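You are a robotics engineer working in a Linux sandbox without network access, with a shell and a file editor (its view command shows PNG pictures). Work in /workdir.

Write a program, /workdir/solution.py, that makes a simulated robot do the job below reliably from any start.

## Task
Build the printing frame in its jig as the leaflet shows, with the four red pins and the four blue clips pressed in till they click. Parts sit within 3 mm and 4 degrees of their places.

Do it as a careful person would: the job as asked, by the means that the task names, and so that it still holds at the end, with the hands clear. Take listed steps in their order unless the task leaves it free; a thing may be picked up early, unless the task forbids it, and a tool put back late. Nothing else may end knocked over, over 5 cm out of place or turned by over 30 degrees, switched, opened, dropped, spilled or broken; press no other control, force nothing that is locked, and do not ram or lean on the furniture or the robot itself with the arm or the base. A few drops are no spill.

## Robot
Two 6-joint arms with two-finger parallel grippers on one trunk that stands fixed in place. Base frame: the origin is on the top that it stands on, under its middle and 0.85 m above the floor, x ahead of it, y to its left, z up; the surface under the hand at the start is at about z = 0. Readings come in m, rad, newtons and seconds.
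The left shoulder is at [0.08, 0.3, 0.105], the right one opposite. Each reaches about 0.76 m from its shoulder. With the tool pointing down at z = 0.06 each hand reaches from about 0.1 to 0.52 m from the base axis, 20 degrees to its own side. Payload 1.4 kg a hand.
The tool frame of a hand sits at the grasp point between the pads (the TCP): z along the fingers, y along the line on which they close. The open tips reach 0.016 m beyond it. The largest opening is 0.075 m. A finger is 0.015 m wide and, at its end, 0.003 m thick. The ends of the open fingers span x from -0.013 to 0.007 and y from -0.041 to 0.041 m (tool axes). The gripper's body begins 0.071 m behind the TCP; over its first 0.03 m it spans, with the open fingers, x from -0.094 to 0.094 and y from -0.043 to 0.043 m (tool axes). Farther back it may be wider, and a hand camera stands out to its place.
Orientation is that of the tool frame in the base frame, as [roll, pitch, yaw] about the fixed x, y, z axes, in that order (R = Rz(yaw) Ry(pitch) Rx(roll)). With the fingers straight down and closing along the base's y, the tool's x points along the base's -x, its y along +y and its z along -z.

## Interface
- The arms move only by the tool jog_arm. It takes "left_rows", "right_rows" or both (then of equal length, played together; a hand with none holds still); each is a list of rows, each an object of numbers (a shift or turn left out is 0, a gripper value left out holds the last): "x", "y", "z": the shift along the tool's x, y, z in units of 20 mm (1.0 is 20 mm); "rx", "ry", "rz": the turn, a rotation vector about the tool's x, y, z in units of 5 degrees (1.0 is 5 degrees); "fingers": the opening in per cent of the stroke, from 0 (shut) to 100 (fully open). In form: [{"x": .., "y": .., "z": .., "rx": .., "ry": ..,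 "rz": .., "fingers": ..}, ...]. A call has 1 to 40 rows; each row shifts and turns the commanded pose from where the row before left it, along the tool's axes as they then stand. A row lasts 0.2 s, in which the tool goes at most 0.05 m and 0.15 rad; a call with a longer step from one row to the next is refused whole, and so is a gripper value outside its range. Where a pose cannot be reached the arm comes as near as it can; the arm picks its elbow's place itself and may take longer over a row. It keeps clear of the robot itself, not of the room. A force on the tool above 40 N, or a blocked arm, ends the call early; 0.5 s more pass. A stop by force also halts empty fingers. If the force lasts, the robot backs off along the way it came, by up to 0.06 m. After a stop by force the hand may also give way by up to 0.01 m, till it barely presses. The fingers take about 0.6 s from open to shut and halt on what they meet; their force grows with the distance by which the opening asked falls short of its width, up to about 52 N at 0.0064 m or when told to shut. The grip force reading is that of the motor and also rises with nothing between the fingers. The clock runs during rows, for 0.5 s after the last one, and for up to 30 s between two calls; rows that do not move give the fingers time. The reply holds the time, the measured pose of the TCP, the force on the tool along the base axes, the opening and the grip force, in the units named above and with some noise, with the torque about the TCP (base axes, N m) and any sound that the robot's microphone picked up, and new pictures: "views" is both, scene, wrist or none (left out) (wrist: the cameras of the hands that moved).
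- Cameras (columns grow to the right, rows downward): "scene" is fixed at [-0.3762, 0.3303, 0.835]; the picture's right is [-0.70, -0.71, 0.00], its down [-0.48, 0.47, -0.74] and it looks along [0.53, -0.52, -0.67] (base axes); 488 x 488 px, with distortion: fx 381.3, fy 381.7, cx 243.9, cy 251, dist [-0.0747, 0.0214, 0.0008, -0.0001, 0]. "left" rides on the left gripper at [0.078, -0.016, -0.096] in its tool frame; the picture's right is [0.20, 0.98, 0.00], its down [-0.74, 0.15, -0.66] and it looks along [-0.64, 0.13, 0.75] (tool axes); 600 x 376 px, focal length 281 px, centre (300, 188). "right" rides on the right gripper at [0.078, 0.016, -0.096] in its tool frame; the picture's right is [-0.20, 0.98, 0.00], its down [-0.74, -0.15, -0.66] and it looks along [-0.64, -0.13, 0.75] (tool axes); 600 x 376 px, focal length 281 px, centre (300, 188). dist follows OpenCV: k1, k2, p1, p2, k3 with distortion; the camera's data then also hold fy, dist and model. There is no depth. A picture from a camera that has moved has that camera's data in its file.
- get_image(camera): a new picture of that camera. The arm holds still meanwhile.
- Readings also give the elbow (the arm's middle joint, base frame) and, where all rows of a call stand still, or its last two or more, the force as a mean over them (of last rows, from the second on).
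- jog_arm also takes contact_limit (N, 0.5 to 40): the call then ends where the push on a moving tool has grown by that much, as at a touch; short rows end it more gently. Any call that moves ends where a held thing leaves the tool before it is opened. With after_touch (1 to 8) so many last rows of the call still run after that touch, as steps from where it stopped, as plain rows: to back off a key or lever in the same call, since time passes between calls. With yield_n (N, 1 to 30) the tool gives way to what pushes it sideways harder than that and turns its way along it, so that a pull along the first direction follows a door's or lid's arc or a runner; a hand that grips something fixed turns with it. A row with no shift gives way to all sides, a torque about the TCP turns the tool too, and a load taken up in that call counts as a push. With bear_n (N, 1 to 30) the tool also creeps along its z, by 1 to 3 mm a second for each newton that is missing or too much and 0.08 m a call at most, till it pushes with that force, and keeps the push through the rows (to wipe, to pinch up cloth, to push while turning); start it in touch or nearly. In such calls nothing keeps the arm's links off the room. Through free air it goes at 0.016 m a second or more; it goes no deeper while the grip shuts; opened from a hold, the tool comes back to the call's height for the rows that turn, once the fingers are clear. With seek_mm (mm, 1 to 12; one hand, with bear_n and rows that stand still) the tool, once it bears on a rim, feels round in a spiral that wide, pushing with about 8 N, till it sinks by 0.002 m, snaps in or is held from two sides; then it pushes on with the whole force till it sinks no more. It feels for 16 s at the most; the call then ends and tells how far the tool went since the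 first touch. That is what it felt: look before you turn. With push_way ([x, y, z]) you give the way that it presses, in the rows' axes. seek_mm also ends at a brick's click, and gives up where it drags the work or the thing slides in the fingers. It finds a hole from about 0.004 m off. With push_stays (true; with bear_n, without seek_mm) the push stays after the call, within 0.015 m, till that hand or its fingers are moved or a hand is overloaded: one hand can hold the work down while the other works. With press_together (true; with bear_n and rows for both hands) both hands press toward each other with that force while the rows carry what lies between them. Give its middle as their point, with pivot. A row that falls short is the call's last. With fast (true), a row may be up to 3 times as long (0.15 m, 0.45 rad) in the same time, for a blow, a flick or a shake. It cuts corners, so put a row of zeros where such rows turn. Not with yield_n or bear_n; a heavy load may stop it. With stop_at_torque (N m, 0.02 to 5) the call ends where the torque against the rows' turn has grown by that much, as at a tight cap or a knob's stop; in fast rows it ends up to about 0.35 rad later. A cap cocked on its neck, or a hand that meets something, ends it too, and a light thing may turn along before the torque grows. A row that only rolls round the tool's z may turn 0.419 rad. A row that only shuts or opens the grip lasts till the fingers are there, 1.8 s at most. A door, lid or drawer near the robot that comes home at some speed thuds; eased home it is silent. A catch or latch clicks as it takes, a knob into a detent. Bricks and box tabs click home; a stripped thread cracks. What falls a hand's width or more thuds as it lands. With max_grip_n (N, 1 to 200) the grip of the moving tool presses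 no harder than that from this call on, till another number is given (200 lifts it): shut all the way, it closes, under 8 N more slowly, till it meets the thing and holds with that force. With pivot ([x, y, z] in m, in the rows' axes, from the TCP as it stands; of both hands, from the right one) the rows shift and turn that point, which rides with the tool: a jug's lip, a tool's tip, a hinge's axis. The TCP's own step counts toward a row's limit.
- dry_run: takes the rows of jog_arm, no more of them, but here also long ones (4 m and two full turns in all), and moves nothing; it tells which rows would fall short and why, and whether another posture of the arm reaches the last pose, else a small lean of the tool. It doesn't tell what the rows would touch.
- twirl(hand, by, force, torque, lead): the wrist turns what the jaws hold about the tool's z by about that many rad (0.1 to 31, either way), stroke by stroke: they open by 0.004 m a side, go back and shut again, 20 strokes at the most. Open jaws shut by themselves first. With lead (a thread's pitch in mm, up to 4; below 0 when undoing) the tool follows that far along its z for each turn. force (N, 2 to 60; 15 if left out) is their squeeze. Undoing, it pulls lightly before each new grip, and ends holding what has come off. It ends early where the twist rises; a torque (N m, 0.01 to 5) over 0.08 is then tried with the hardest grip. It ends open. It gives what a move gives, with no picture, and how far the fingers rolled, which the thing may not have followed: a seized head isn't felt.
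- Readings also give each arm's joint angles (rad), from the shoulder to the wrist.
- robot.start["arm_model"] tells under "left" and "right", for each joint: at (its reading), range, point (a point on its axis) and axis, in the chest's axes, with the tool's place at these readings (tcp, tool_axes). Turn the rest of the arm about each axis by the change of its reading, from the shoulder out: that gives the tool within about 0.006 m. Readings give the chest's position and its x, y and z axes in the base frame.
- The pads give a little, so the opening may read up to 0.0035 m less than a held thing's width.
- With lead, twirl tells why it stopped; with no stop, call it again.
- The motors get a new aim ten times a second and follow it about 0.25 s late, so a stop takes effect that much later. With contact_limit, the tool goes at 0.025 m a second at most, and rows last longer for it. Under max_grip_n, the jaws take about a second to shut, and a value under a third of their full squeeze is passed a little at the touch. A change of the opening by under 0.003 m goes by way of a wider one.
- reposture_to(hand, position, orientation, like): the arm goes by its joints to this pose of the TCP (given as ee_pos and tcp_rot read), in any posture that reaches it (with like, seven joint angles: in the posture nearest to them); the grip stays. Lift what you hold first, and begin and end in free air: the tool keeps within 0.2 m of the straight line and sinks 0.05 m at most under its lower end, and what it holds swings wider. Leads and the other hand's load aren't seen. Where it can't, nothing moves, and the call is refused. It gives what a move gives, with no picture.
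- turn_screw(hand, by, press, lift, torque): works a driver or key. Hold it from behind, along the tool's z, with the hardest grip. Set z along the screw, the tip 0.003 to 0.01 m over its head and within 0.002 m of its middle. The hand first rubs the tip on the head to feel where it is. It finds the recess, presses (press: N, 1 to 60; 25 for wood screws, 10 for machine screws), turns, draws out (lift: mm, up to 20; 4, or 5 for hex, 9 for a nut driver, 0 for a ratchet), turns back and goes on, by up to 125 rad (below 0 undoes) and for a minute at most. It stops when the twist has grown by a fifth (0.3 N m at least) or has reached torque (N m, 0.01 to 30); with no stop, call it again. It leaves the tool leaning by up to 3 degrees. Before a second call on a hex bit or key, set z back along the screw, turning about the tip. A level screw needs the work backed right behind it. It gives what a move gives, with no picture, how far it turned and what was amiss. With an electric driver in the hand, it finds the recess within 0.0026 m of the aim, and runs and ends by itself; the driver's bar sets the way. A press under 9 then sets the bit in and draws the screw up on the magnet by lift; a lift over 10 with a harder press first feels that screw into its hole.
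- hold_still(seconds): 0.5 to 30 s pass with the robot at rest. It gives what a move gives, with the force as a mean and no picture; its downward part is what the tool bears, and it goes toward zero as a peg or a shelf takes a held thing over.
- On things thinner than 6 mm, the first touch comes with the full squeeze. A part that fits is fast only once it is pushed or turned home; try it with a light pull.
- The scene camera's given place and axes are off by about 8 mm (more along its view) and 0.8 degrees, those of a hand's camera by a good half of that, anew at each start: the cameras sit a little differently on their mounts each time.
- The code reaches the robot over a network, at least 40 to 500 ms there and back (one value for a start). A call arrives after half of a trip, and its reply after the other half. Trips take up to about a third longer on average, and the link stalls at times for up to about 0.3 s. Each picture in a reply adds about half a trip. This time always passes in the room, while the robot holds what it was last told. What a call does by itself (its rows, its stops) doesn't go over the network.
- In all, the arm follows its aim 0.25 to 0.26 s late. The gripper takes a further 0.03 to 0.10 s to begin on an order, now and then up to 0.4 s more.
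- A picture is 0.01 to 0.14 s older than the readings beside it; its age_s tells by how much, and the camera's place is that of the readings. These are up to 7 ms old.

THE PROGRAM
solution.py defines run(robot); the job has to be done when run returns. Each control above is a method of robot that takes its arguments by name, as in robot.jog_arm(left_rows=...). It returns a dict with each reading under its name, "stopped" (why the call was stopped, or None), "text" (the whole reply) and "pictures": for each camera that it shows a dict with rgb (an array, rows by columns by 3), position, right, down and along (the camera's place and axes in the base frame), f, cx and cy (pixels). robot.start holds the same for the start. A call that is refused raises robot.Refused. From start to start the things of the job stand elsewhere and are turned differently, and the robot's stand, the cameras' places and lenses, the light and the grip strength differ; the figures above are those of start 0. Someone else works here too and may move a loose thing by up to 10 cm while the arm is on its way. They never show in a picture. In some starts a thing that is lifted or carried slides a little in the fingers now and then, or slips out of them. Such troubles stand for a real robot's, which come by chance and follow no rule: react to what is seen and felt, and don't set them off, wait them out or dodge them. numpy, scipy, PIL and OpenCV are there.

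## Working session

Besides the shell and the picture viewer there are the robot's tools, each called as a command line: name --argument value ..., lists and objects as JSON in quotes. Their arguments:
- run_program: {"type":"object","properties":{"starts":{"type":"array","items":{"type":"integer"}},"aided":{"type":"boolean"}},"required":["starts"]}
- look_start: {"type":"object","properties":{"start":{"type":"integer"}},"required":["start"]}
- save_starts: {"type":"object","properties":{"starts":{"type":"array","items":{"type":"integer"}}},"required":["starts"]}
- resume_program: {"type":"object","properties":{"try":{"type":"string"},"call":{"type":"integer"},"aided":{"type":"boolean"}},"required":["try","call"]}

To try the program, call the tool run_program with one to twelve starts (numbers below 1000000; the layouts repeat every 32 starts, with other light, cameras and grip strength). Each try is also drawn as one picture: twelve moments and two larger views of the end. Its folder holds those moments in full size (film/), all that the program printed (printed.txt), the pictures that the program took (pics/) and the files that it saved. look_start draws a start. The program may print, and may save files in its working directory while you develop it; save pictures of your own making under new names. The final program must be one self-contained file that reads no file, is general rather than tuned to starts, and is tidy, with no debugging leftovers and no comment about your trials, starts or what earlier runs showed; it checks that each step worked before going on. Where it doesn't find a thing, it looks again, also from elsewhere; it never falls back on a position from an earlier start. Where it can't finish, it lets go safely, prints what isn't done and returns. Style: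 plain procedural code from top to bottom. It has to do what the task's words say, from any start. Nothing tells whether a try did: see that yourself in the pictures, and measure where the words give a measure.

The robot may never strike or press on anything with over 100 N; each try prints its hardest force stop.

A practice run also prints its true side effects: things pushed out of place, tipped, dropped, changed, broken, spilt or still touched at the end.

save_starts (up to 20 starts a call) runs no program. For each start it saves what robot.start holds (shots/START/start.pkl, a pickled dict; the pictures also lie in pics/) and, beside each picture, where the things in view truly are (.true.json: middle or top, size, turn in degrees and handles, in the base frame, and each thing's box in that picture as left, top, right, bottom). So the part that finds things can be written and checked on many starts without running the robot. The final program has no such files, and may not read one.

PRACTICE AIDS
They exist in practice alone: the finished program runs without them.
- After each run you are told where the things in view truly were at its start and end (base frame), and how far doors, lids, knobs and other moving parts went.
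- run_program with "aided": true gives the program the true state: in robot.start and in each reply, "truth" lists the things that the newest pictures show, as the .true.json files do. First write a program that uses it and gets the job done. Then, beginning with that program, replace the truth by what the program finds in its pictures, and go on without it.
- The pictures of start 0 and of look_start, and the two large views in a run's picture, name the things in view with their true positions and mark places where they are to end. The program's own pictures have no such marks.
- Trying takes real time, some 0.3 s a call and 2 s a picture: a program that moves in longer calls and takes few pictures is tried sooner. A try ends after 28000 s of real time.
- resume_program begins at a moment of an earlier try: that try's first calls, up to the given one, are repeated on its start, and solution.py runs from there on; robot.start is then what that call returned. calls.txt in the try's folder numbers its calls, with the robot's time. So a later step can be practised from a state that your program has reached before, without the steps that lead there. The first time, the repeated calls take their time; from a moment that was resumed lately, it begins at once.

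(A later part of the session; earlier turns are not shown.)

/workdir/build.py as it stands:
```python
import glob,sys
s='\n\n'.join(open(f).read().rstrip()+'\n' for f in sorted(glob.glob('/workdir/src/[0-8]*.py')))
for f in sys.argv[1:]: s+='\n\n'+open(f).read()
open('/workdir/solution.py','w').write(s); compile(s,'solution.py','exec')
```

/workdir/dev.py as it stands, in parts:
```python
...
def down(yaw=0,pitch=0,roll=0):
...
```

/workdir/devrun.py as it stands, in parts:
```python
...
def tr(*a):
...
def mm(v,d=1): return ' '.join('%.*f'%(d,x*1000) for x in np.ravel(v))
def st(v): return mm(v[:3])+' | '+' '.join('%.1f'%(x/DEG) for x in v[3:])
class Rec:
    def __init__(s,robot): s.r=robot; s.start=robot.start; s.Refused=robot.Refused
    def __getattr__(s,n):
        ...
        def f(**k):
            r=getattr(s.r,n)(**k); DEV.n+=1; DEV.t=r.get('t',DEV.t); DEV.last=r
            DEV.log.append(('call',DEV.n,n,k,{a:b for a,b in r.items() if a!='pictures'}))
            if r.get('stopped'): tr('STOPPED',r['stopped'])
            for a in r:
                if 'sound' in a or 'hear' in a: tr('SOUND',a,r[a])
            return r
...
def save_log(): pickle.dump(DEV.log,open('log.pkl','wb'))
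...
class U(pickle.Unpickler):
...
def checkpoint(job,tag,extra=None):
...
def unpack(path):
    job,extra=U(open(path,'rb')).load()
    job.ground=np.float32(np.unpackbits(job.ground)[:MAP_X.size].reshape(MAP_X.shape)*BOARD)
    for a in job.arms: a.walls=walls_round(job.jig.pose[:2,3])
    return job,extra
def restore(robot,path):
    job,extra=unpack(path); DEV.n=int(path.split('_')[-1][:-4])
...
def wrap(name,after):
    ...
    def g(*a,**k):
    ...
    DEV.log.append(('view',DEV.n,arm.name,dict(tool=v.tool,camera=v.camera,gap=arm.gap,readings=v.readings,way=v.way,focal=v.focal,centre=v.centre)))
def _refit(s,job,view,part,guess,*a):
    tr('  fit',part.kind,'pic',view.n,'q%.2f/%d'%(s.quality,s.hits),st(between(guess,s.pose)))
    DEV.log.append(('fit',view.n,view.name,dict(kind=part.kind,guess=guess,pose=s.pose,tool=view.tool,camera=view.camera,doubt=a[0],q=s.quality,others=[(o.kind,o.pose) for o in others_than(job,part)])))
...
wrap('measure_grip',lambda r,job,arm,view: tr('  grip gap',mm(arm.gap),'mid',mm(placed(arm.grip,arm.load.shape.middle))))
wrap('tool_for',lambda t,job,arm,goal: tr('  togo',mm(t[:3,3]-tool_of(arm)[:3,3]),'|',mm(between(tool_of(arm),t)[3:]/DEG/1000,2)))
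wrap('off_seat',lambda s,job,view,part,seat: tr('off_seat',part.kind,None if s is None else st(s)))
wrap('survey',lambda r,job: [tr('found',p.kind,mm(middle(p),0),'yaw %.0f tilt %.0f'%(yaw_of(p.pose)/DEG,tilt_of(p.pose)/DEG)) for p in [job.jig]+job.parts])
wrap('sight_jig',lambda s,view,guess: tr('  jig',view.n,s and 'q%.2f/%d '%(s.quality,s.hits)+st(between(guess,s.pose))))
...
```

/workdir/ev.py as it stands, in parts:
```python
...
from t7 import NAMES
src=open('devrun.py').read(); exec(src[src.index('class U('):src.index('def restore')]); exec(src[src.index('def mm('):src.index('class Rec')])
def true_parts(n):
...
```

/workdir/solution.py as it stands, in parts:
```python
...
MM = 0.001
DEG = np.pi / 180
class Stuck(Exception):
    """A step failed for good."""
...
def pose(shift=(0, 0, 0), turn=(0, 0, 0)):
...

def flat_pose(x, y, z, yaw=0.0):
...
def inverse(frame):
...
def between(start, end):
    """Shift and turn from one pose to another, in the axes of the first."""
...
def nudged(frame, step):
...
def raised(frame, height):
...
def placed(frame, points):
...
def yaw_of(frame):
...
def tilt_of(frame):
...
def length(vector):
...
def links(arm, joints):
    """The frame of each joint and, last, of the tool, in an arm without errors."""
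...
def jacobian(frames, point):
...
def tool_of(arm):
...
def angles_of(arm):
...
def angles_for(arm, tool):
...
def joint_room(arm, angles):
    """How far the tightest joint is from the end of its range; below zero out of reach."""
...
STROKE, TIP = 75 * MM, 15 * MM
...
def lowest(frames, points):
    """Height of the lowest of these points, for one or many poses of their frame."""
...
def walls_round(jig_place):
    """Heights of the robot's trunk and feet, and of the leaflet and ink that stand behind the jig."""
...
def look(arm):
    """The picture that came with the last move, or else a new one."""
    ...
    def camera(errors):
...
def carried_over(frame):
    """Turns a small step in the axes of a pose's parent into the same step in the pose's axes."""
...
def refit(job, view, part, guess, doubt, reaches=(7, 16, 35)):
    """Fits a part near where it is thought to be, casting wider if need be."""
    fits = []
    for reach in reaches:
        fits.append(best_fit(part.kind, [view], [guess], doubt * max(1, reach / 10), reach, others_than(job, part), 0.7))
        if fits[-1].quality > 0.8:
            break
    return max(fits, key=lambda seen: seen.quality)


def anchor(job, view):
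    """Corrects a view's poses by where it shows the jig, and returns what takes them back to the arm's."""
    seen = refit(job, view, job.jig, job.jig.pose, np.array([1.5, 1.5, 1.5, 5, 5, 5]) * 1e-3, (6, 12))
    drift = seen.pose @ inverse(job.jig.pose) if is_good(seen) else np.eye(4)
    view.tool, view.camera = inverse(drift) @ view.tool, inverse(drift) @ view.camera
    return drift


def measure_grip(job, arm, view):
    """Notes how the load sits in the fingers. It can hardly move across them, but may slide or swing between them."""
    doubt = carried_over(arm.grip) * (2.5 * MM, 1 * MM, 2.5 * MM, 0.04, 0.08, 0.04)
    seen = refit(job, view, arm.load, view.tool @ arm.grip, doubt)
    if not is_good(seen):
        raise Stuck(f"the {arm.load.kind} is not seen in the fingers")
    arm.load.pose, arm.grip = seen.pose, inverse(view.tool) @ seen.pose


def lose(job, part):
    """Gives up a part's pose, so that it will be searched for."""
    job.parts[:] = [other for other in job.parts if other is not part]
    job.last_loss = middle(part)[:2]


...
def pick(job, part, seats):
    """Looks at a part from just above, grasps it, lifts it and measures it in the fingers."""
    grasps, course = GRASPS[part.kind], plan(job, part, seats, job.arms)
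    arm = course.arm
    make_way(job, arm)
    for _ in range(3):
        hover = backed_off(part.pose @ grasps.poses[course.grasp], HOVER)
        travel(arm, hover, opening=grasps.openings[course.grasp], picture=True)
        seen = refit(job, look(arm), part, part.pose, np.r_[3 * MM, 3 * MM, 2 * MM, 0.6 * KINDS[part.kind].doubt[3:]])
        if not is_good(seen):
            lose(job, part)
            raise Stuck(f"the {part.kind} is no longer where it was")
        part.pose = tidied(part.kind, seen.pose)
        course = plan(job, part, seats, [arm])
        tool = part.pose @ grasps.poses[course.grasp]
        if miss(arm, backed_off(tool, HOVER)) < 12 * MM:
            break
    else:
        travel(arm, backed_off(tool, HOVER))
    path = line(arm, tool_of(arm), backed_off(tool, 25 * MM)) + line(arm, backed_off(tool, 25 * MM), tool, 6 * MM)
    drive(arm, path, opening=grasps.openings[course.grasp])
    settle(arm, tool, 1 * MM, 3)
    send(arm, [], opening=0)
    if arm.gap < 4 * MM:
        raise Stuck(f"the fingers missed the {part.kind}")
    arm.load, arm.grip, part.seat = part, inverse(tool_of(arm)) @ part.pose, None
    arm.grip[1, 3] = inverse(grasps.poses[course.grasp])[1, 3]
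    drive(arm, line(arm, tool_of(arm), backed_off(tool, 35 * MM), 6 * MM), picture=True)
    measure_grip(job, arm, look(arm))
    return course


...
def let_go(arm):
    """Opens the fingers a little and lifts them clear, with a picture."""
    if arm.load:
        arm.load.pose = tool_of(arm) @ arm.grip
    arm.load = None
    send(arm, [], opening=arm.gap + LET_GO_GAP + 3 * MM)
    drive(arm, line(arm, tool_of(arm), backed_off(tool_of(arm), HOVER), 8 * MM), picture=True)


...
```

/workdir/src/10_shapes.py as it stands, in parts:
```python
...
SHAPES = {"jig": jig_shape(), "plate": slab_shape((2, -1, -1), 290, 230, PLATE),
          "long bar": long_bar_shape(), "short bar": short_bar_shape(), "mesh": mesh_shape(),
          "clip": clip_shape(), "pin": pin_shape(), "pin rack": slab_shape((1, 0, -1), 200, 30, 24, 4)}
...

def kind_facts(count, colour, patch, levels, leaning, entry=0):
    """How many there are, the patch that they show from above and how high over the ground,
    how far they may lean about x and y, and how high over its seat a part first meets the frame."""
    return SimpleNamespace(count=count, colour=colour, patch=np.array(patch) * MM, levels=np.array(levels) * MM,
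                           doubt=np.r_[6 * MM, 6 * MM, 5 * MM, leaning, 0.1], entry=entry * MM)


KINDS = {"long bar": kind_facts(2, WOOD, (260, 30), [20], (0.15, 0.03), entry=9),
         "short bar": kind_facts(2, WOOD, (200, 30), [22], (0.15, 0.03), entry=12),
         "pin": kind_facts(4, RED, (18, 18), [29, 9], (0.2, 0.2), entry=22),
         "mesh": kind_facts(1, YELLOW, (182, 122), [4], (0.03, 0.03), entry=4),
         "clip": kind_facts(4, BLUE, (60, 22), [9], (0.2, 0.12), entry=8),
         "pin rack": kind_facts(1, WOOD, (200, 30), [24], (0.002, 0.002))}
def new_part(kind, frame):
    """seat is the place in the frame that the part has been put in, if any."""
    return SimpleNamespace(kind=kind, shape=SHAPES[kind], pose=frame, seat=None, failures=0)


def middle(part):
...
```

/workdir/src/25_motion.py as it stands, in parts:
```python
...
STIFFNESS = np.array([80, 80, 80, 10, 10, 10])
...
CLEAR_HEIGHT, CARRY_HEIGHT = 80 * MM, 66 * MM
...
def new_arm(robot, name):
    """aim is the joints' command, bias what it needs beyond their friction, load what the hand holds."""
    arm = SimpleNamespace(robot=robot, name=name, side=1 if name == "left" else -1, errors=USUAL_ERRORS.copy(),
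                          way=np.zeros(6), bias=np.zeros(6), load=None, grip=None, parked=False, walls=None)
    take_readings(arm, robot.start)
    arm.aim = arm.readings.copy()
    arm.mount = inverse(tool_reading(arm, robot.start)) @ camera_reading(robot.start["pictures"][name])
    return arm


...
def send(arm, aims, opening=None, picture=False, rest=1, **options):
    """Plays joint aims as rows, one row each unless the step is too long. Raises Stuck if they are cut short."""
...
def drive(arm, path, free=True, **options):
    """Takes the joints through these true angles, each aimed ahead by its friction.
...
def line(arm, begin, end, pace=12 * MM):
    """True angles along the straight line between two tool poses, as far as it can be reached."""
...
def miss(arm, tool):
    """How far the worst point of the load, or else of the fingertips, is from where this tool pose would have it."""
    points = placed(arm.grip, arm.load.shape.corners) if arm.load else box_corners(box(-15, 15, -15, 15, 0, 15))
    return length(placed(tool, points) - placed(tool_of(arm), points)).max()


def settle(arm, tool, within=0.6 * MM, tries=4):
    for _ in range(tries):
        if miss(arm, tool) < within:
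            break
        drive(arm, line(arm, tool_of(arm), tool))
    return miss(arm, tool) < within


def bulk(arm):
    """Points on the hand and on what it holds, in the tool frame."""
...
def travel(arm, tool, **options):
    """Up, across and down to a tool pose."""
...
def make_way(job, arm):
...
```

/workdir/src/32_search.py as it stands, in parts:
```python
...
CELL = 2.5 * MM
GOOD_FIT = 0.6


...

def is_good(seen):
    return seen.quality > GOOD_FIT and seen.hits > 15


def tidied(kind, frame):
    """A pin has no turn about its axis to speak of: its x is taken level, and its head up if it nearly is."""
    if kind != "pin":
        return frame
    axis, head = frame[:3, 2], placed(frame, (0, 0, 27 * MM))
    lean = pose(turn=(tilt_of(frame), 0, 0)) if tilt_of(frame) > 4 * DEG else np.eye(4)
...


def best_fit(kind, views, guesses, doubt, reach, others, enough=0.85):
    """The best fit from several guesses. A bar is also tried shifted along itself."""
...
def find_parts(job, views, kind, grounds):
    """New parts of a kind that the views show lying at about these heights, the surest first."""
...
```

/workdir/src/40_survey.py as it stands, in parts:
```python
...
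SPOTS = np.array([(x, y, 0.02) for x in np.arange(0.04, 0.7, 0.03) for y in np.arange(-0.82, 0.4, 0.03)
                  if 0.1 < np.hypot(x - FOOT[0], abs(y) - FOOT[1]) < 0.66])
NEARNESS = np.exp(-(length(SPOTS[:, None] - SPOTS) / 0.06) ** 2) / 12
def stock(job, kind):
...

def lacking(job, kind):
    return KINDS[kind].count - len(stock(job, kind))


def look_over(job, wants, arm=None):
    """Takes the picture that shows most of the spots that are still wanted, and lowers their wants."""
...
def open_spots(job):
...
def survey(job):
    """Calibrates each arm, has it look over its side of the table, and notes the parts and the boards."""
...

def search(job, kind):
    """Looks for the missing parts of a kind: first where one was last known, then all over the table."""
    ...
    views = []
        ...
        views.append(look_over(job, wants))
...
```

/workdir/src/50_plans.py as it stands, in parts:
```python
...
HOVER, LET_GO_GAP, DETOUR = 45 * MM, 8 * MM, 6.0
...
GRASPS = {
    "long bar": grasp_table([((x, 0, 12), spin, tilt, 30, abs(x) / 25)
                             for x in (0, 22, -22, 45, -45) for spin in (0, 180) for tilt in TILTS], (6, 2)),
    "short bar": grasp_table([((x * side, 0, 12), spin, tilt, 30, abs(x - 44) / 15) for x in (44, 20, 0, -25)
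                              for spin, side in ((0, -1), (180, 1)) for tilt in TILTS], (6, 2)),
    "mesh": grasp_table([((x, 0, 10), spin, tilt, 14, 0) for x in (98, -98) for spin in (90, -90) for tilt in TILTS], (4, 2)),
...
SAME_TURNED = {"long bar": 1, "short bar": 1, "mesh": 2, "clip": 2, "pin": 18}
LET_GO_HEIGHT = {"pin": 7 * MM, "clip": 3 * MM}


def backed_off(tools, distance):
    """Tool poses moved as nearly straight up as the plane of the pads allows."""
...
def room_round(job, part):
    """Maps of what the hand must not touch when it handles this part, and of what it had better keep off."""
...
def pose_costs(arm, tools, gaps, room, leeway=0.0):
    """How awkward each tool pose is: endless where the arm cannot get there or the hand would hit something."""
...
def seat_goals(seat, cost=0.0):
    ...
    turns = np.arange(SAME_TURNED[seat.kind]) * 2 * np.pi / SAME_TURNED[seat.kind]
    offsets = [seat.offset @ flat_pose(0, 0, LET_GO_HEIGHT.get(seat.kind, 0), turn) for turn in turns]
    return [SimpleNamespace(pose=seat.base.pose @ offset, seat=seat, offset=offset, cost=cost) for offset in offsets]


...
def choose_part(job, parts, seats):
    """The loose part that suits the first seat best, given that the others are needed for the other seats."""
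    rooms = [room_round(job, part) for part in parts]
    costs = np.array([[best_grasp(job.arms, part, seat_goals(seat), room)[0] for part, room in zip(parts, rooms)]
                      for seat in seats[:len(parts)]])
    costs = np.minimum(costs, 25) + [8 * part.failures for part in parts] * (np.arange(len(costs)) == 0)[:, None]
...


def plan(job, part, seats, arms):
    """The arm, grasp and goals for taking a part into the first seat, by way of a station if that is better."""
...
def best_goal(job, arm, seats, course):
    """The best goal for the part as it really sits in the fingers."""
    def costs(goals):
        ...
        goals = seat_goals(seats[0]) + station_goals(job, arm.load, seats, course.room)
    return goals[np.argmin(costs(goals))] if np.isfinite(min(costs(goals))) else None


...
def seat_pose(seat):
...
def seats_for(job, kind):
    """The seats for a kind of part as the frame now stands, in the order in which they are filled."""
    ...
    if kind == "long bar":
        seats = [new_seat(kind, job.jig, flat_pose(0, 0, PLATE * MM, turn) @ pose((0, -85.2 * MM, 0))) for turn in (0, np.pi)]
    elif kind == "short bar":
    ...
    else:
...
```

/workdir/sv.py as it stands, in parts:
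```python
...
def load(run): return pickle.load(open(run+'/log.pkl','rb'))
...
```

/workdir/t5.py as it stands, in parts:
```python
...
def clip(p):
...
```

```bash
cd /workdir && export OMP_NUM_THREADS=1
cat > src/60_handling.py <<'E'
# ---------------------------------------------------------------- measuring at close range

def others_than(job, part):
    return [other for other in [job.jig, *job.parts] if other is not part]


def refit(job, view, part, guess, doubt, reaches=(7, 16, 35), enough=0.8):
    """Fits a part near where it is thought to be, casting wider if need be."""
    fits = []
    for reach in reaches:
        fits.append(best_fit(part.kind, [view], [guess], doubt * max(1, reach / 10), reach, others_than(job, part), enough - 0.1))
        if fits[-1].quality > enough:
            break
    return max(fits, key=lambda seen: seen.quality)


def anchor(job, view):
    """Corrects a view's poses by where it shows the jig, and returns what takes them back to the arm's."""
    seen = refit(job, view, job.jig, job.jig.pose, np.array([1.5, 1.5, 1.5, 5, 5, 5]) * 1e-3, (6, 12))
    drift = seen.pose @ inverse(job.jig.pose) if is_good(seen) else np.eye(4)
    view.tool, view.camera = inverse(drift) @ view.tool, inverse(drift) @ view.camera
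    return drift


def measure_grip(job, arm, view):
    """Notes how the load sits in the fingers. It lies flat between the pads, but may slide or swing along them."""
    slip = between(np.eye(4), arm.grip @ inverse(arm.planned_grip)) * (1, 0, 1, 0, 1, 0)
    guess = nudged(np.eye(4), slip) @ arm.planned_grip
    doubt = carried_over(guess) * (2.5 * MM, 1 * MM, 2.5 * MM, 0.005 if "bar" in arm.load.kind else 0.03, 0.08, 0.02)
    seen = refit(job, view, arm.load, view.tool @ guess, doubt, enough=0.65)
    if arm.gap < 4 * MM or not is_good(seen, 0.42):
        raise Stuck(f"the {arm.load.kind} is not seen in the fingers")
    arm.load.pose, arm.grip = seen.pose, inverse(view.tool) @ seen.pose


def lose(job, part):
    """Gives up a part's pose, so that it will be searched for."""
    job.parts[:] = [other for other in job.parts if other is not part]
    job.last_loss = middle(part)[:2]


def sits(kind, place, frame):
    """Whether a part with this pose has gone into its place."""
    corners = SHAPES[kind].corners if kind != "pin" else np.array([(0, 0, 12), (0, 0, 27)]) * MM
    turns = np.arange(SAME_TURNED[kind]) * 2 * np.pi / SAME_TURNED[kind]
    shifts = min((placed(inverse(place) @ frame @ flat_pose(0, 0, 0, turn), corners) - corners for turn in turns),
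                 key=lambda shifts: length(shifts).max())
    return np.abs(shifts[:, :2]).max() < WAYS_IN[kind].leeway and np.abs(shifts[:, 2]).max() < WAYS_IN[kind].depth


# ---------------------------------------------------------------- picking up

def pick(job, part, seats):
    """Looks at a part from just above, grasps it, lifts it and measures it in the fingers."""
    grasps, course = GRASPS[part.kind], plan(job, part, seats, job.arms)
    arm = course.arm
    make_way(job, arm)
    for _ in range(3):
        hover = backed_off(part.pose @ grasps.poses[course.grasp], HOVER)
        travel(arm, hover, opening=grasps.openings[course.grasp], picture=True)
        seen = refit(job, look(arm), part, part.pose, np.r_[3 * MM, 3 * MM, 2 * MM, 0.6 * KINDS[part.kind].doubt[3:]])
        if not is_good(seen):
            lose(job, part)
            raise Stuck(f"the {part.kind} is no longer where it was")
        part.pose = tidied(part.kind, seen.pose)
        course = plan(job, part, seats, [arm])
        tool = part.pose @ grasps.poses[course.grasp]
        if miss(arm, backed_off(tool, HOVER)) < 12 * MM:
            break
    else:
        travel(arm, backed_off(tool, HOVER))
    above = backed_off(tool, 18 * MM)
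    drive(arm, line(arm, tool_of(arm), backed_off(tool, 32 * MM)) + line(arm, backed_off(tool, 32 * MM), above),
          opening=grasps.openings[course.grasp])
    settle(arm, above, 1.2 * MM, 3)
    drive(arm, line(arm, tool_of(arm), tool, 5 * MM), free=False)
    settle(arm, tool, 1.2 * MM, 2, free=False)
    send(arm, [], opening=0)
    if abs(arm.gap - grasps.widths[course.grasp]) > 5 * MM:
        raise Stuck(f"the fingers missed the {part.kind}")
    arm.load, arm.picked_at, part.seat = part, tool_of(arm), None
    arm.grip, arm.planned_grip = inverse(tool_of(arm)) @ part.pose, inverse(grasps.poses[course.grasp])
    drive(arm, line(arm, tool_of(arm), backed_off(tool, 35 * MM), 6 * MM), picture=True)
    measure_grip(job, arm, look(arm))
    return course


# ---------------------------------------------------------------- putting down

def sight_goal(job, arm, goal):
    """Measures the load and its seat in one picture, and returns the goal's pose as this arm has it."""
    view = look(arm)
    measure_grip(job, arm, view)
    drift = anchor(job, view)
    arm.load.pose, base = view.tool @ arm.grip, goal.seat.base
    if base is not job.jig:
        seen = refit(job, view, base, base.pose, np.array([0.9, 0.9, 0.3, 3, 2, 6]) * 1e-3, (4,))
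        if is_good(seen, 0.5):
            return drift @ seen.pose @ goal.offset
    return drift @ base.pose @ goal.offset


def line_up(job, arm, goal, shift):
    """Brings the load to this shift from its goal, with a look from close by. Returns the goal's pose."""
    for _ in range(4):
        place = sight_goal(job, arm, goal)
        tool = place @ pose(shift) @ inverse(arm.grip)
        if miss(arm, tool) < 3 * MM:
            break
        drive(arm, line(arm, tool_of(arm), tool, 6 * MM), picture=True)
    settle(arm, tool, 0.7 * MM, 6)
    return place


def let_go(arm):
    """Opens the fingers a little and lifts them clear, with a picture."""
    if arm.load:
        arm.load.pose = tool_of(arm) @ arm.grip
    arm.load = None
    send(arm, [], opening=arm.gap + LET_GO_GAP + 3 * MM)
    drive(arm, line(arm, tool_of(arm), backed_off(tool_of(arm), HOVER), 8 * MM), picture=True)


def put_down(job, arm, goal):
    """Takes the load to a free place and lets go of it there."""
    travel(arm, raised(goal.pose, 15 * MM) @ inverse(arm.grip), picture=True)
    measure_grip(job, arm, look(arm))
    drive(arm, line(arm, tool_of(arm), raised(goal.pose, -1 * MM) @ inverse(arm.grip), 4 * MM), free=False)
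    let_go(arm)


def put_in(job, arm, goal):
    """Takes the load to its seat, lowers it in, and lets go once it is seen to have gone in."""
    kind = arm.load.kind
    shifts = WAYS_IN[kind].shifts
    travel(arm, raised(goal.pose @ pose(shifts[0]), 14 * MM) @ inverse(arm.grip), picture=True)
    for _ in range(5):
        place = line_up(job, arm, goal, shifts[0])
        tools = [tool_of(arm)] + [place @ pose(shift) @ inverse(arm.grip) for shift in shifts[1:]]
        drive(arm, sum((line(arm, *pair, 2.5 * MM) for pair in zip(tools, tools[1:])), []), free=False, picture=True)
        place = sight_goal(job, arm, goal)
        if sits(kind, place, tool_of(arm) @ arm.grip):
            return let_go(arm)
        lift = place[2, 3] + shifts[0, 2] + 6 * MM - lowest(tool_of(arm) @ arm.grip, SHAPES[kind].corners)
        drive(arm, line(arm, tool_of(arm), raised(tool_of(arm), max(lift, 6 * MM)), 5 * MM), picture=True)
    raise Stuck(f"the {kind} does not go into its place")


def check_seat(job, view, part, seat):
    """Measures a part that has been let go, and notes whether it sits in its seat."""
    anchor(job, view)
    seen = refit(job, view, part, part.pose, np.array([2, 2, 3, 30, 30, 20]) * 1e-3)
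    if not is_good(seen, 0.5):
        lose(job, part)
        raise Stuck(f"the {part.kind} is not seen in its place")
    part.pose, place = seen.pose, raised(seat_pose(seat), WAYS_IN[part.kind].catch)
    if not sits(part.kind, place, part.pose):
        raise Stuck(f"the {part.kind} does not sit in its place")
    level = flat_pose(*part.pose[:2, 3], place[2, 3], yaw_of(part.pose))
    part.pose, part.seat = refit(job, view, part, level, np.array([2, 2, 0.2, 1, 1, 20]) * 1e-3, (4,)).pose, seat


# ---------------------------------------------------------------- pressing

FORCES = (10, 16, 20, 24, 28, 31, 34)
PRESSES = np.array([flat_pose(0, 0, 0, spin * DEG) @ pose(turn=(0, np.pi + tilt * DEG, 0))
                    @ pose((np.clip(tilt / 2, -5, 5) * MM - 2.35 * MM, 0, -TIP - 0.5 * MM))
                    for spin in range(0, 360, 15) for tilt in (0, 6, -6, 12, -12, 20, -20, 28, -28)])


def bearing(arm, angles):
    """How far the aim has to lie beyond these angles for each newton that the fingertips press down."""
    frames = links(arm, angles)
    return -jacobian(frames, placed(frames[-1], (2.35 * MM, 0, TIP)))[2] / STIFFNESS


def top_of(part):
    return pose(placed(part.pose, (0, 0, part.shape.corners[:, 2].max())))


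def plan_press(job, part):
    """The arm, and the tool's pose from the part's top, that suit pressing best."""
    room, options = room_round(job, part), []
    for arm in job.arms:
        tools = top_of(part) @ PRESSES
        for cost, angles, press_pose in zip(pose_costs(arm, tools, 0.0, room), angles_for(arm, tools), PRESSES):
            if np.isfinite(cost) and joint_room(arm, angles + FORCES[-1] * bearing(arm, angles)) > 0.03:
                options.append((cost + 2 * arm.parked + 0.15 * length(angles - angles_of(arm)), arm, press_pose))
    if not options:
        raise Stuck(f"no way to press the {part.kind} was found")
    return min(options, key=lambda option: option[0])[1:]


def press(job, part):
    """Presses a part with the shut fingertips, harder and harder, until it clicks or is felt to be home."""
    arm, press_pose = plan_press(job, part)
    make_way(job, arm)
    travel(arm, raised(top_of(part) @ press_pose, 16 * MM), opening=0, picture=True)
    drift = anchor(job, look(arm))
    tool = drift @ top_of(part) @ press_pose
    home = tool[2, 3] - part.pose[2, 3] + seat_pose(part.seat)[2, 3]
    settle(arm, raised(tool, 6 * MM), 1.2 * MM, 4)
    drive(arm, line(arm, tool_of(arm), raised(tool, -3 * MM), 3 * MM), free=False)
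    touching, per_newton, clicked = arm.aim, bearing(arm, angles_of(arm)), False
    for force in FORCES:
        send(arm, list(np.linspace(arm.aim, touching + force * per_newton, 3)[1:]), rest=2)
        if clicked:
            break
        clicked = "snap" in str(arm.reply.get("heard"))
    send(arm, list(np.linspace(arm.aim, touching + 5 * per_newton, 5)[1:]))
    height = tool_of(arm)[2, 3] - home
    drive(arm, line(arm, tool_of(arm), raised(tool, 25 * MM), 6 * MM), free=False)
    if not clicked and height > 0.3 * WAYS_IN[part.kind].catch:
        raise Stuck(f"the {part.kind} did not click")
    part.pose, part.home = raised(part.pose, seat_pose(part.seat)[2, 3] - part.pose[2, 3]), True
E
cat > src/80_run.py <<'E'
# ---------------------------------------------------------------- the job

ORDER = ("long bar", "short bar", "pin", "mesh", "clip")


def new_job(robot):
    job = SimpleNamespace(arms=[new_arm(robot, name) for name in ("right", "left")], jig=None, parts=[],
                          ground=None, last_loss=None)
    for arm in job.arms:
        arm.walls = walls_round((0.25, -0.3))
    return job


def free_hands(job):
    """After a mishap: puts back what a hand still holds, and lifts the hands clear."""
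    for arm in job.arms:
        if arm.load and arm.gap < 4 * MM:
            arm.load.pose = tool_of(arm) @ arm.grip
            lose(job, arm.load)
            arm.load = None
        if arm.load:
            travel(arm, backed_off(arm.picked_at, 30 * MM))
            drive(arm, line(arm, tool_of(arm), raised(arm.picked_at, 0.5 * MM), 5 * MM), free=False)
            let_go(arm)
        elif not arm.parked and lowest(tool_of(arm), bulk(arm)) < CARRY_HEIGHT:
            let_go(arm)


def move_part(job, part, seats):
    """Takes a loose part into the first seat, or else to a place from which that can be done."""
    course = pick(job, part, seats)
    goal = best_goal(job, course.arm, seats, course)
    if goal.seat:
        put_in(job, course.arm, goal)
        if goal.seat is seats[0]:
            check_seat(job, look(course.arm), part, goal.seat)
    else:
        put_down(job, course.arm, goal)


def fill_seat(job, seats):
    """Gets a part home in the first of these seats, trying anew after mishaps."""
    seat, part, mishap = seats[0], None, None
    for _ in range(12):
        try:
            free_hands(job)
            if job.last_loss is not None or not loose(job, seat.kind) and not part:
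                search(job, [seat.kind])
            if not any(part is other for other in job.parts):
                part = choose_part(job, loose(job, seat.kind), seats)
            if not part.seat:
                move_part(job, part, seats)
            if part.seat and WAYS_IN[part.kind].catch:
                press(job, part)
            if part.seat:
                part.home = True
                return
        except (Stuck, job.arms[0].robot.Refused) as trouble:
            mishap = trouble
            if part:
                part.failures += 1
                part.seat = None if part.failures % 2 == 0 else part.seat
                part = part if part.seat or near_seat(part, seat) else None
    raise Stuck(mishap)


def near_seat(part, seat):
    return length(middle(part) - placed(seat_pose(seat), part.shape.middle)) < 30 * MM


def run(robot):
    job = new_job(robot)
    try:
        survey(job)
        for kind in ORDER:
            seats = seats_for(job, kind)
            for first in range(len(seats)):
                fill_seat(job, seats[first:])
    except (Stuck, robot.Refused) as trouble:
        print("Gave up:", trouble)
    finish(job)


def finish(job):
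    """Lets go, takes the hands clear, and tells what is left undone."""
    for step, subject in [(free_hands, job)] + [(park, arm) for arm in job.arms]:
        try:
            step(subject)
        except (Stuck, job.arms[0].robot.Refused) as trouble:
            print("The hands may not be clear:", trouble)
    undone = {kind: KINDS[kind].count - sum(part.home for part in stock(job, kind)) for kind in ORDER}
    print("Not fitted: " + ", ".join(f"{count} x {kind}" for kind, count in undone.items() if count)
          if any(undone.values()) else "The frame is built.")
E
python3 - <<'E'
def sub(p,*pairs):
    s=open(p).read()
    for a,b in pairs:
        assert a in s,(p,a); s=s.replace(a,b)
    open(p,'w').write(s)
sub('src/10_shapes.py',('leaning, entry=0):','leaning):'),('''high over the ground,
    how far they may lean about x and y, and how high over its seat a part first meets the frame."""''','''high over the ground,
    and how far they may lean about x and y."""'''),(', entry=entry * MM)',')'),(', entry=9)',')'),(', entry=12)',')'),(', entry=22)',')'),(', entry=4)',')'),(', entry=8)',')'),
 ('''has been put in, if any."""''','''has been put in, if any; home tells that it is done."""'''),('seat=None, failures=0','seat=None, home=False, failures=0'))
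sub('src/25_motion.py',('load=None, grip=None, parked','load=None, grip=None, planned_grip=None,\n                          picked_at=None, parked'),
 ('''    """How far the worst point of the load, or else of the fingertips, is from where this tool pose would have it."""''','''    """How far the worst point of the load, or else of the fingertips, is from where this tool pose would have it.
    Height counts half."""'''),
 ('length(placed(tool, points) - placed(tool_of(arm), points)).max()','length((placed(tool, points) - placed(tool_of(arm), points)) * (1, 1, 0.5)).max()'),
 ('def settle(arm, tool, within=0.6 * MM, tries=4):','def settle(arm, tool, within, tries, free=True):'),('''        drive(arm, line(arm, tool_of(arm), tool))
    return miss(arm, tool) < within
''','''        drive(arm, line(arm, tool_of(arm), tool, 6 * MM), free)
'''))
sub('src/32_search.py',('''def is_good(seen):
    return seen.quality > GOOD_FIT and''','''def is_good(seen, quality=0.6):
    return seen.quality > quality and'''),('GOOD_FIT = 0.6\n',''),
 ('''    """A pin has no turn about its axis to speak of: its x is taken level, and its head up if it nearly is."""
    if kind != "pin":
        return frame
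''','''    """A roll that is too small to be measured is taken as none. A pin's x is taken level, as it is round."""
    if kind != "pin":
        roll, top = np.arcsin(frame[2, 1]), np.array([0, 0, SHAPES[kind].middle[2] * 1.6])
        return frame @ pose(top, (-roll, 0, 0)) @ pose(-top) if abs(roll) < 4 * DEG and kind != "mesh" else frame
'''))
sub('src/50_plans.py',('''LET_GO_HEIGHT = {"pin": 7 * MM, "clip": 3 * MM}
''','''

def way_in(shifts, leeway, depth, catch=0):
    """The shifts from its goal through which a part goes in, how far off and how high it may then be,
    and how far above its seat it rests until it is pressed."""
    return SimpleNamespace(shifts=np.array(shifts) * MM, leeway=leeway * MM, depth=depth * MM, catch=catch * MM)


WAYS_IN = {"long bar": way_in([(0, 0.8, 13), (0, 0.8, 2), (0, -1.5, 1), (0, -1.2, -1.5)], 2.8, 4.5),
           "short bar": way_in([(0, -2, 16), (0, -2, 2), (0, 0.3, 1), (0, 0.3, -1.5)], 2.8, 4.5),
           "pin": way_in([(0, 0, 17.5), (0, 0, -3)], 2.5, 4.5, catch=8.5),
           "mesh": way_in([(0, 0, 8), (0, 0, -2)], 2.2, 2.6),
           "clip": way_in([(0, 0, 8), (0, 0, -3)], 1.6, 3, catch=5)}
'''),('LET_GO_HEIGHT.get(seat.kind, 0)','WAYS_IN[seat.kind].catch'),('-85.2 * MM','-85.8 * MM'),
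 ('''    return goals[np.argmin(costs(goals))] if np.isfinite(min(costs(goals))) else None''','''    if not np.isfinite(min(costs(goals))):
        raise Stuck(f"the {arm.load.kind} cannot be set down as it is held")
    return goals[np.argmin(costs(goals))]'''),
 ('''    """The loose part that suits the first seat best, given that the others are needed for the other seats."""
''','''    """The loose part that suits the first seat best, given that the others are needed for the other seats."""
    if not parts:
        raise Stuck(f"no loose {seats[0].kind} was found")
'''))
s=open('src/40_survey.py').read(); a=s.index('def search(')
s=s[:a]+'''def search(job, kinds):
    """Looks for the missing parts of these kinds: first where one was last known, then all over the table."""
    wants, views = open_spots(job), []
    if job.last_loss is not None:
        wants *= 1 + 8 * np.exp(-(length(SPOTS[:, :2] - job.last_loss) / 0.14) ** 2)
    while any(lacking(job, kind) for kind in kinds) and (NEARNESS @ wants).max() > 0.08:
        views.append(look_over(job, wants))
        near = sorted(views, key=lambda view: length(view.camera[:2, 3] - views[-1].camera[:2, 3]))[:4]
        for kind in (kind for kind in kinds if lacking(job, kind)):
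            job.parts += find_parts(job, near, kind, np.array([4, 18, 38]) * MM)[:lacking(job, kind)]
    job.last_loss = None
'''
s=s.replace('def lacking(','''def loose(job, kind):
    return [part for part in stock(job, kind) if not part.seat]


def lacking(''')
open('src/40_survey.py','w').write(s)
s=open('devrun.py').read()
a=s.index("wrap('tool_for'"); b=s.index("wrap('survey'")
s=s[:a]+'''wrap('sight_goal',lambda t,job,arm,goal: tr('  at',st(between(t,tool_of(arm)@arm.grip))))
wrap('sits',lambda r,kind,place,frame: tr('sits',kind,r,st(between(place,frame))))
wrap('plan_press',lambda r,job,part: tr('press',r[0].name,'tilt %.0f'%(180-tilt_of(r[1])/DEG)))
wrap('best_goal',lambda g,job,arm,seats,c: tr('goal',mm(g.pose[:3,3],0),'seat' if g.seat is seats[0] else 'other' if g.seat else 'station'))
def _send(r,arm,aims,**k):
    if k.get('rest')==2: tr('  push',mm(tool_of(arm)[:3,3]),arm.reply[arm.name+'_force'])
wrap('send',_send)
def _init(s,*a): Exception.__init__(s,*a); tr('STUCK',*a)
Stuck.__init__=_init
'''+s[b:]
s=s.replace("if 'sound' in a or 'hear' in a: tr('SOUND',a,r[a])","if 'hear' in a: tr('SOUND',r[a])\n            if 'short by' in r['text']: tr('SHORT',[l for l in r['text'].split('\\n') if 'short by' in l][0][-110:])")
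s=s.replace("    for a in job.arms: a.walls=walls_round(job.jig.pose[:2,3])\n","    for a in job.arms: a.walls=walls_round(job.jig.pose[:2,3])\n    for p in job.parts: p.__dict__.setdefault('home',bool(p.seat))\n")
s+='''
def carry_on(robot,job,seats=None,until=None):
    try:
        for kind in ORDER:
            done=sum(p.home for p in stock(job,kind))
            if done==KINDS[kind].count: continue
            if not seats or seats[0].kind!=kind: seats=seats_for(job,kind)[done:]
            while seats:
                fill_seat(job,seats); seats=seats[1:]; checkpoint(job,kind,seats)
            if kind==until: break
    except (Stuck,robot.Refused) as e: print('GAVE UP',e)
    finish(job)
'''
open('devrun.py','w').write(s)
E
cat > x5.py <<'E'
def run(robot):
    robot=Rec(robot)
    try:
        job,seats=restore(robot,'/workdir/runs/016_start1/ck_318.pkl'); job.last_loss=None
        pin=[p for p in stock(job,'pin') if p.seat][0]; press(job,pin)
        carry_on(robot,job,seats)
    finally: save_log()
E
cat > x2.py <<'E'
def run(robot):
    robot=Rec(robot)
    try:
        job=new_job(robot); survey(job); checkpoint(job,'survey'); carry_on(robot,job)
    finally: save_log()
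E
python3 build.py devrun.py x5.py && python3 -m pyflakes solution.py 2>&1 | head
```

```text
python3.13: No module named pyflakes
```

resume_program --try "016_start1" --call 318 --aided true

```text
start 1: the program crashed; ended at 875 s after 15 calls; force stops 0; side effects: fr pin3 is still touched; picture: runs/018_start1/film.png
truly, at the start (base frame, m): long frame bar middle [0.197, -0.364, 0.024], turned -93.0 degrees; short frame bar middle [0.405, -0.269, 0.02], turned 177.0 degrees; long frame bar middle [0.248, -0.366, 0.024], turned 87.0 degrees; short frame bar middle [0.452, -0.327, 0.02], turned 4.0 degrees; yellow mesh panel middle [0.427, 0.245, 0.016], turned -90.0 degrees; red corner pin middle [0.215, 0.338, 0.017], turned -152.0 degrees; blue mesh clip middle [0.532, -0.498, 0.009], turned 11.0 degrees; red corner pin middle [0.225, 0.214, 0.017], turned -35.0 degrees; blue mesh clip middle [0.343, -0.451, 0.013], turned -8.0 degrees; red corner pin middle [0.18, 0.184, 0.017], turned -108.0 degrees; red corner pin middle [0.529, 0.213, 0.017], turned 54.0 degrees; blue mesh clip middle [0.624, -0.369, 0.005], turned -26.0 degrees; mesh panel board middle [0.387, 0.245, 0.016], turned -90.0 degrees; front panel of the first station middle [0.127, -0.682, 0.0], its own corners [[0.088, -0.524, 0.0], [0.084, -0.825, 0.0], [0.19, -0.849, 0.0], [0.202, -0.53, 0.0]], 100% lying open; middle panel of the first station middle [0.29, -0.697, 0.0], its own corners [[0.25, -0.541, 0.0], [0.247, -0.84, 0.0], [0.351, -0.86, 0.0], [0.364, -0.55, 0.0]], 100% lying open; back panel of the first station middle [0.446, -0.701, 0.0], its own corners [[0.406, -0.548, 0.0], [0.403, -0.844, 0.0], [0.508, -0.861, 0.0], [0.517, -0.557, 0.0]], 100%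 lying open
truly, at the end (base frame, m): long frame bar middle [0.397, -0.05, 0.032], turned 90.0 degrees; short frame bar middle [0.311, 0.065, 0.028], turned 180.0 degrees; long frame bar middle [0.226, -0.051, 0.032], turned -90.0 degrees; short frame bar middle [0.312, -0.166, 0.028], turned 1.0 degrees; yellow mesh panel middle [0.427, 0.245, 0.016], turned -90.0 degrees; red corner pin middle [0.215, 0.338, 0.017], turned -152.0 degrees; blue mesh clip middle [0.532, -0.498, 0.009], turned 11.0 degrees; red corner pin middle [0.225, 0.214, 0.017], turned -35.0 degrees; red corner pin middle [0.397, -0.165, 0.035], turned 134.0 degrees; blue mesh clip middle [0.464, -0.431, 0.013], turned 164.0 degrees; red corner pin middle [0.526, 0.213, 0.048], turned 54.0 degrees; blue mesh clip middle [0.624, -0.369, 0.005], turned -26.0 degrees; mesh panel board middle [0.387, 0.245, 0.016], turned -90.0 degrees; printing frame leaflet middle [0.652, 0.06, 0.133], turned -90.0 degrees; front panel of the first station middle [0.127, -0.682, 0.0], its own corners [[0.088, -0.524, 0.0], [0.084, -0.825, 0.0], [0.19, -0.849, 0.0], [0.202, -0.53, 0.0]], 100% lying open; middle panel of the first station middle [0.29, -0.697, 0.0], its own corners [[0.25, -0.541, 0.0], [0.247, -0.84, 0.0], [0.351, -0.86, 0.0], [0.364, -0.55, 0.0]], 100% lying open
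Traceback (most recent call last):
  File "solution.py", line 1740, in run
    carry_on(robot,job,seats)
    ~~~~~~~~^^^^^^^^^^^^^^^^^
  File "solution.py", line 1729, in carry_on
    fill_seat(job,seats); seats=seats[1:]; checkpoint(job,kind,seats)
    ~~~~~~~~~^^^^^^^^^^^
  File "solution.py", line 1602, in fill_seat
    move_part(job, part, seats)
    ~~~~~~~~~^^^^^^^^^^^^^^^^^^
  File "solution.py", line 1581, in move_part
    course = pick(job, part, seats)
  File "solution.py", line 1417, in pick
    measure_grip(job, arm, look(arm))
    ~~~~~~~~~~~~^^^^^^^^^^^^^^^^^^^^^
  File "solution.py", line 1694, in g
    r=f(*a,**k); after(r,*a,**k); return r
  File "solution.py", line 1363, in measure_grip
    seen = refit(job, view, arm.load, view.tool @ guess, doubt, enough=0.65)
  File "solution.py", line 1694, in g
    r=f(*a,**k); after(r,*a,**k); return r
                 ~~~~~^^^^^^^^^^
TypeError: _refit() got an unexpected keyword argument 'enough'
```

```bash
cd /workdir && sed -i 's/def _refit(s,job,view,part,guess,\*a):/def _refit(s,job,view,part,guess,*a,**k):/' devrun.py && python3 build.py devrun.py x5.py && grep -v " drive\|  jig\|found" runs/018_start1/trace.txt | cut -c1-110 | tail -22
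```

```text
318 0s press right tilt 6
319 839s   fit jig pic 319 q1.00/43 0.3 -0.1 -0.2 | 0.0 0.0 0.1
322 844s   push 387.6 -166.1 71.1 [1.0, -0.2, 14.7]
323 845s SOUND snap
323 845s   push 388.2 -165.7 65.0 [0.9, -0.2, 17.9]
324 847s   push 388.0 -165.8 64.5 [1.3, 0.3, 20.9]
326 850s plan pin 514 211 20 tilt 0 left cost 1.8 g 24 tooltilt 28 open 34 18
328 866s   fit pin pic 328 q0.71/38 5.3 1.0 -4.2 | 1.3 -3.5 1.0
328 866s plan pin 518 211 16 tilt 0 left cost 2.7 g 32 tooltilt 35 open 34 18
```

resume_program --try "016_start1" --call 318 --aided true

```text
start 1: the program ran to its end; ended at 1673 s after 297 calls; force stops 0; side effects: none; picture: runs/019_start1/film.png
truly, at the start (base frame, m): long frame bar middle [0.197, -0.364, 0.024], turned -93.0 degrees; short frame bar middle [0.405, -0.269, 0.02], turned 177.0 degrees; long frame bar middle [0.248, -0.366, 0.024], turned 87.0 degrees; short frame bar middle [0.452, -0.327, 0.02], turned 4.0 degrees; yellow mesh panel middle [0.427, 0.245, 0.016], turned -90.0 degrees; red corner pin middle [0.215, 0.338, 0.017], turned -152.0 degrees; blue mesh clip middle [0.532, -0.498, 0.009], turned 11.0 degrees; red corner pin middle [0.225, 0.214, 0.017], turned -35.0 degrees; blue mesh clip middle [0.343, -0.451, 0.013], turned -8.0 degrees; red corner pin middle [0.18, 0.184, 0.017], turned -108.0 degrees; red corner pin middle [0.529, 0.213, 0.017], turned 54.0 degrees; blue mesh clip middle [0.624, -0.369, 0.005], turned -26.0 degrees; mesh panel board middle [0.387, 0.245, 0.016], turned -90.0 degrees; front panel of the first station middle [0.127, -0.682, 0.0], its own corners [[0.088, -0.524, 0.0], [0.084, -0.825, 0.0], [0.19, -0.849, 0.0], [0.202, -0.53, 0.0]], 100% lying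 open; middle panel of the first station middle [0.29, -0.697, 0.0], its own corners [[0.25, -0.541, 0.0], [0.247, -0.84, 0.0], [0.351, -0.86, 0.0], [0.364, -0.55, 0.0]], 100% lying open; back panel of the first station middle [0.446, -0.701, 0.0], its own corners [[0.406, -0.548, 0.0], [0.403, -0.844, 0.0], [0.508, -0.861, 0.0], [0.517, -0.557, 0.0]], 100% lying open
truly, at the end (base frame, m): long frame bar middle [0.398, -0.049, 0.032], turned 90.0 degrees; short frame bar middle [0.311, 0.067, 0.028], turned -179.0 degrees; long frame bar middle [0.227, -0.049, 0.032], turned -90.0 degrees; short frame bar middle [0.313, -0.164, 0.028], turned 0.0 degrees; yellow mesh panel middle [0.427, 0.245, 0.016], turned -90.0 degrees; red corner pin middle [0.214, 0.342, 0.017], turned -155.0 degrees; blue mesh clip middle [0.532, -0.498, 0.009], turned 11.0 degrees; red corner pin middle [0.225, 0.214, 0.017], turned -35.0 degrees; blue mesh clip middle [0.343, -0.451, 0.013], turned -8.0 degrees; red corner pin middle [0.398, -0.164, 0.035], turned 134.0 degrees; blue mesh clip middle [0.464, -0.431, 0.013], turned 164.0 degrees; red corner pin middle [0.228, -0.164, 0.035], turned -28.0 degrees; blue mesh clip middle [0.624, -0.369, 0.005], turned -26.0 degrees; small squeegee middle [0.237, 0.57, 0.034], turned -90.0 degrees; front panel of the first station middle [0.127, -0.682, 0.0], its own corners [[0.088, -0.524, 0.0], [0.084, -0.825, 0.0], [0.19, -0.849, 0.0], [0.202, -0.53, 0.0]], 100% lying open; middle panel of the first station middle [0.29, -0.697, 0.0], its own corners [[0.25, -0.541, 0.0], [0.247, -0.84, 0.0], [0.351, -0.86, 0.0], [0.364, -0.55, 0.0]], 100% lying open
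GAVE UP the pin is not seen in the fingers
Not fitted: 2 x pin, 1 x mesh, 4 x clip
```

```bash
cd /workdir && grep -v " drive\|  jig\|found\|fit jig\|push" runs/019_start1/trace.txt | cut -c1-110 | head -70 | tail -66; grep STUCK runs/019_start1/trace.txt | tr '\n' ';'
```

```text
328 867s plan pin 518 211 15 tilt 0 left cost 2.7 g 32 tooltilt 35 open 34 18
334 877s   fit pin pic 334 q0.96/39 2.2 -0.4 -1.3 | -0.1 -0.7 -0.1
334 877s   grip gap 16.3 mid 6.4 -0.3 21.2
334 877s goal 215 -166 27 seat
335 884s   fit pin pic 335 q1.00/39 0.8 -0.3 -0.3 | -0.2 0.0 -0.1
335 884s   grip gap 16.3 mid 5.9 -0.3 21.9
335 884s   fit short bar pic 335 q0.58/172 0.3 1.1 -0.1 | -0.1 0.1 0.4
335 884s   at -0.5 1.6 31.0 | -0.2 0.3 -0.5
336 886s   fit pin pic 336 q1.00/39 0.1 -0.3 -0.1 | -0.2 0.2 -0.1
336 886s   grip gap 16.3 mid 5.8 -0.2 22.0
336 886s   fit short bar pic 336 q0.52/168 0.4 1.3 -0.0 | -0.1 0.1 0.4
336 886s   at -0.0 -0.8 17.0 | -0.4 0.2 0.1
343 897s   fit pin pic 343 q1.00/21 0.0 -0.3 -0.1 | -0.3 0.3 -0.1
343 897s   grip gap 16.3 mid 5.8 -0.2 22.2
343 897s   fit short bar pic 343 q0.66/187 0.5 1.7 -0.1 | -0.2 0.1 0.2
343 897s   at 2.4 -0.0 2.6 | 0.2 -0.1 -0.0
343 897s sits pin True 2.4 -0.0 2.6 | 0.2 -0.1 -0.0
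345 901s   fit pin pic 345 q0.98/39 -1.2 0.9 0.0 | 0.1 -0.7 -0.0
345 901s sits pin True 0.9 -1.0 2.3 | -0.5 -1.0 -79.9
345 901s   fit pin pic 345 q0.88/32 3.7 0.2 0.1 | 0.0 0.0 -0.0
345 901s press left tilt 28
354 916s STOPPED stopped in row 4 (left hand): the arm was blocked (hand on something outside); the commanded 
355 916s STUCK the left arm was stopped: stopped in row 4 (left hand): the arm was blocked (hand on something 
357 920s press left tilt 28
361 927s SOUND snap
364 933s CHECKPOINT pin
364 933s plan pin 205 339 15 tilt 5 left cost 0.8 g 296 tooltilt 6 open 34 18
366 944s   fit pin pic 366 q0.89/38 -0.5 -2.3 1.0 | -5.7 0.5 -0.1
366 944s plan pin 205 340 16 tilt 0 left cost 0.9 g 368 tooltilt 10 open 34 18
368 954s   fit pin pic 368 q0.98/41 0.5 -1.8 -0.3 | -1.1 -1.0 0.1
368 954s plan pin 205 338 16 tilt 0 left cost 0.9 g 368 tooltilt 10 open 34 18
375 965s   fit pin pic 375 q1.00/31 -0.2 -0.8 -0.1 | -1.8 -0.5 -0.1
375 965s   grip gap 16.3 mid 2.0 -0.4 21.2
375 965s goal 386 66 39 seat
376 972s   fit pin pic 376 q0.93/28 -0.5 -0.5 0.2 | -0.7 0.2 -0.0
376 972s   grip gap 16.3 mid 2.0 -0.5 21.0
376 972s   fit short bar pic 376 q0.15/20 0.3 -0.7 -0.0 | -0.0 -0.0 0.1
376 972s   at 1.3 0.7 32.2 | -0.4 -0.2 0.4
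377 974s   fit pin pic 377 q0.96/30 -0.7 -0.0 0.2 | -0.0 0.4 -0.0
377 974s   grip gap 16.3 mid 2.2 -0.5 20.7
377 974s   fit short bar pic 377 q0.10/25 -0.2 -0.8 0.0 | -0.0 -0.0 0.2
377 974s   at 2.0 0.7 18.7 | 0.1 -0.4 -0.0
382 982s   fit pin pic 382 q0.93/13 -0.4 -0.4 -0.0 | -0.3 0.1 -0.0
382 982s STUCK the pin is not seen in the fingers
386 996s plan pin 206 338 17 tilt 3 left cost 0.8 g 116 tooltilt 8 open 34 18
388 1006s   fit pin pic 388 q1.00/41 -0.7 1.6 0.2 | 3.2 2.0 0.1
388 1006s plan pin 206 338 17 tilt 0 left cost 0.9 g 368 tooltilt 10 open 34 18
390 1016s   fit pin pic 390 q1.00/43 0.5 -1.1 -0.7 | -1.2 -1.1 0.1
390 1016s plan pin 206 338 17 tilt 0 left cost 0.9 g 368 tooltilt 10 open 34 18
395 1025s   fit pin pic 395 q1.00/30 -0.1 -0.9 -0.5 | -1.8 -0.6 -0.0
395 1025s   grip gap 16.3 mid 1.8 -0.4 21.7
395 1025s goal 386 66 39 seat
396 1032s   fit pin pic 396 q0.84/25 -0.8 -0.2 0.4 | -0.4 0.6 -0.1
396 1032s   grip gap 16.3 mid 2.0 -0.5 21.3
396 1032s   fit short bar pic 396 q0.14/17 -0.1 -0.7 -0.0 | 0.0 -0.0 0.1
396 1032s   at 2.7 0.4 32.1 | 0.0 0.1 0.1
397 1034s   fit pin pic 397 q0.96/28 -0.4 -0.3 -0.0 | -0.4 0.3 -0.0
397 1034s   grip gap 16.3 mid 2.0 -0.4 21.3
397 1034s   fit short bar pic 397 q0.11/27 -0.1 -0.9 0.0 | -0.0 -0.0 0.2
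397 1034s   at 1.2 0.7 16.1 | 0.1 -0.1 0.2
403 1043s   fit pin pic 403 q1.00/13 -0.3 -0.4 -0.0 | -0.5 -0.0 -0.0
403 1043s STUCK the pin is not seen in the fingers
407 1058s plan pin 207 338 17 tilt 2 left cost 0.8 g 116 tooltilt 8 open 34 18
409 1068s   fit pin pic 409 q0.92/38 -0.4 1.6 0.3 | 3.2 1.6 0.1
409 1068s plan pin 208 338 17 tilt 0 left cost 0.9 g 368 tooltilt 10 open 34 18
411 1078s   fit pin pic 411 q1.00/42 0.3 -0.7 -0.6 | -1.2 -1.0 0.0
355 916s STUCK the left arm was stopped: stopped in row 4 (left hand): the arm was blocked (hand on something outside); the commanded pose is now the measured one;382 982s STUCK the pin is not seen in the fingers;403 1043s STUCK the pin is not seen in the fingers;424 1105s STUCK the pin is not seen in the fingers;445 1167s STUCK the pin is not seen in the fingers;465 1227s STUCK the pin is not seen in the fingers;486 1288s STUCK the pin is not seen in the fingers;505 1347s STUCK the pin is not seen in the fingers;527 1409s STUCK the pin is not seen in the fingers;545 1466s STUCK the pin is not seen in the fingers;566 1526s STUCK the pin is not seen in the fingers;587 1588s STUCK the pin is not seen in the fingers;610 1650s STUCK the pin is not seen in the fingers;610 1650s STUCK the pin is not seen in the fingers;
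```

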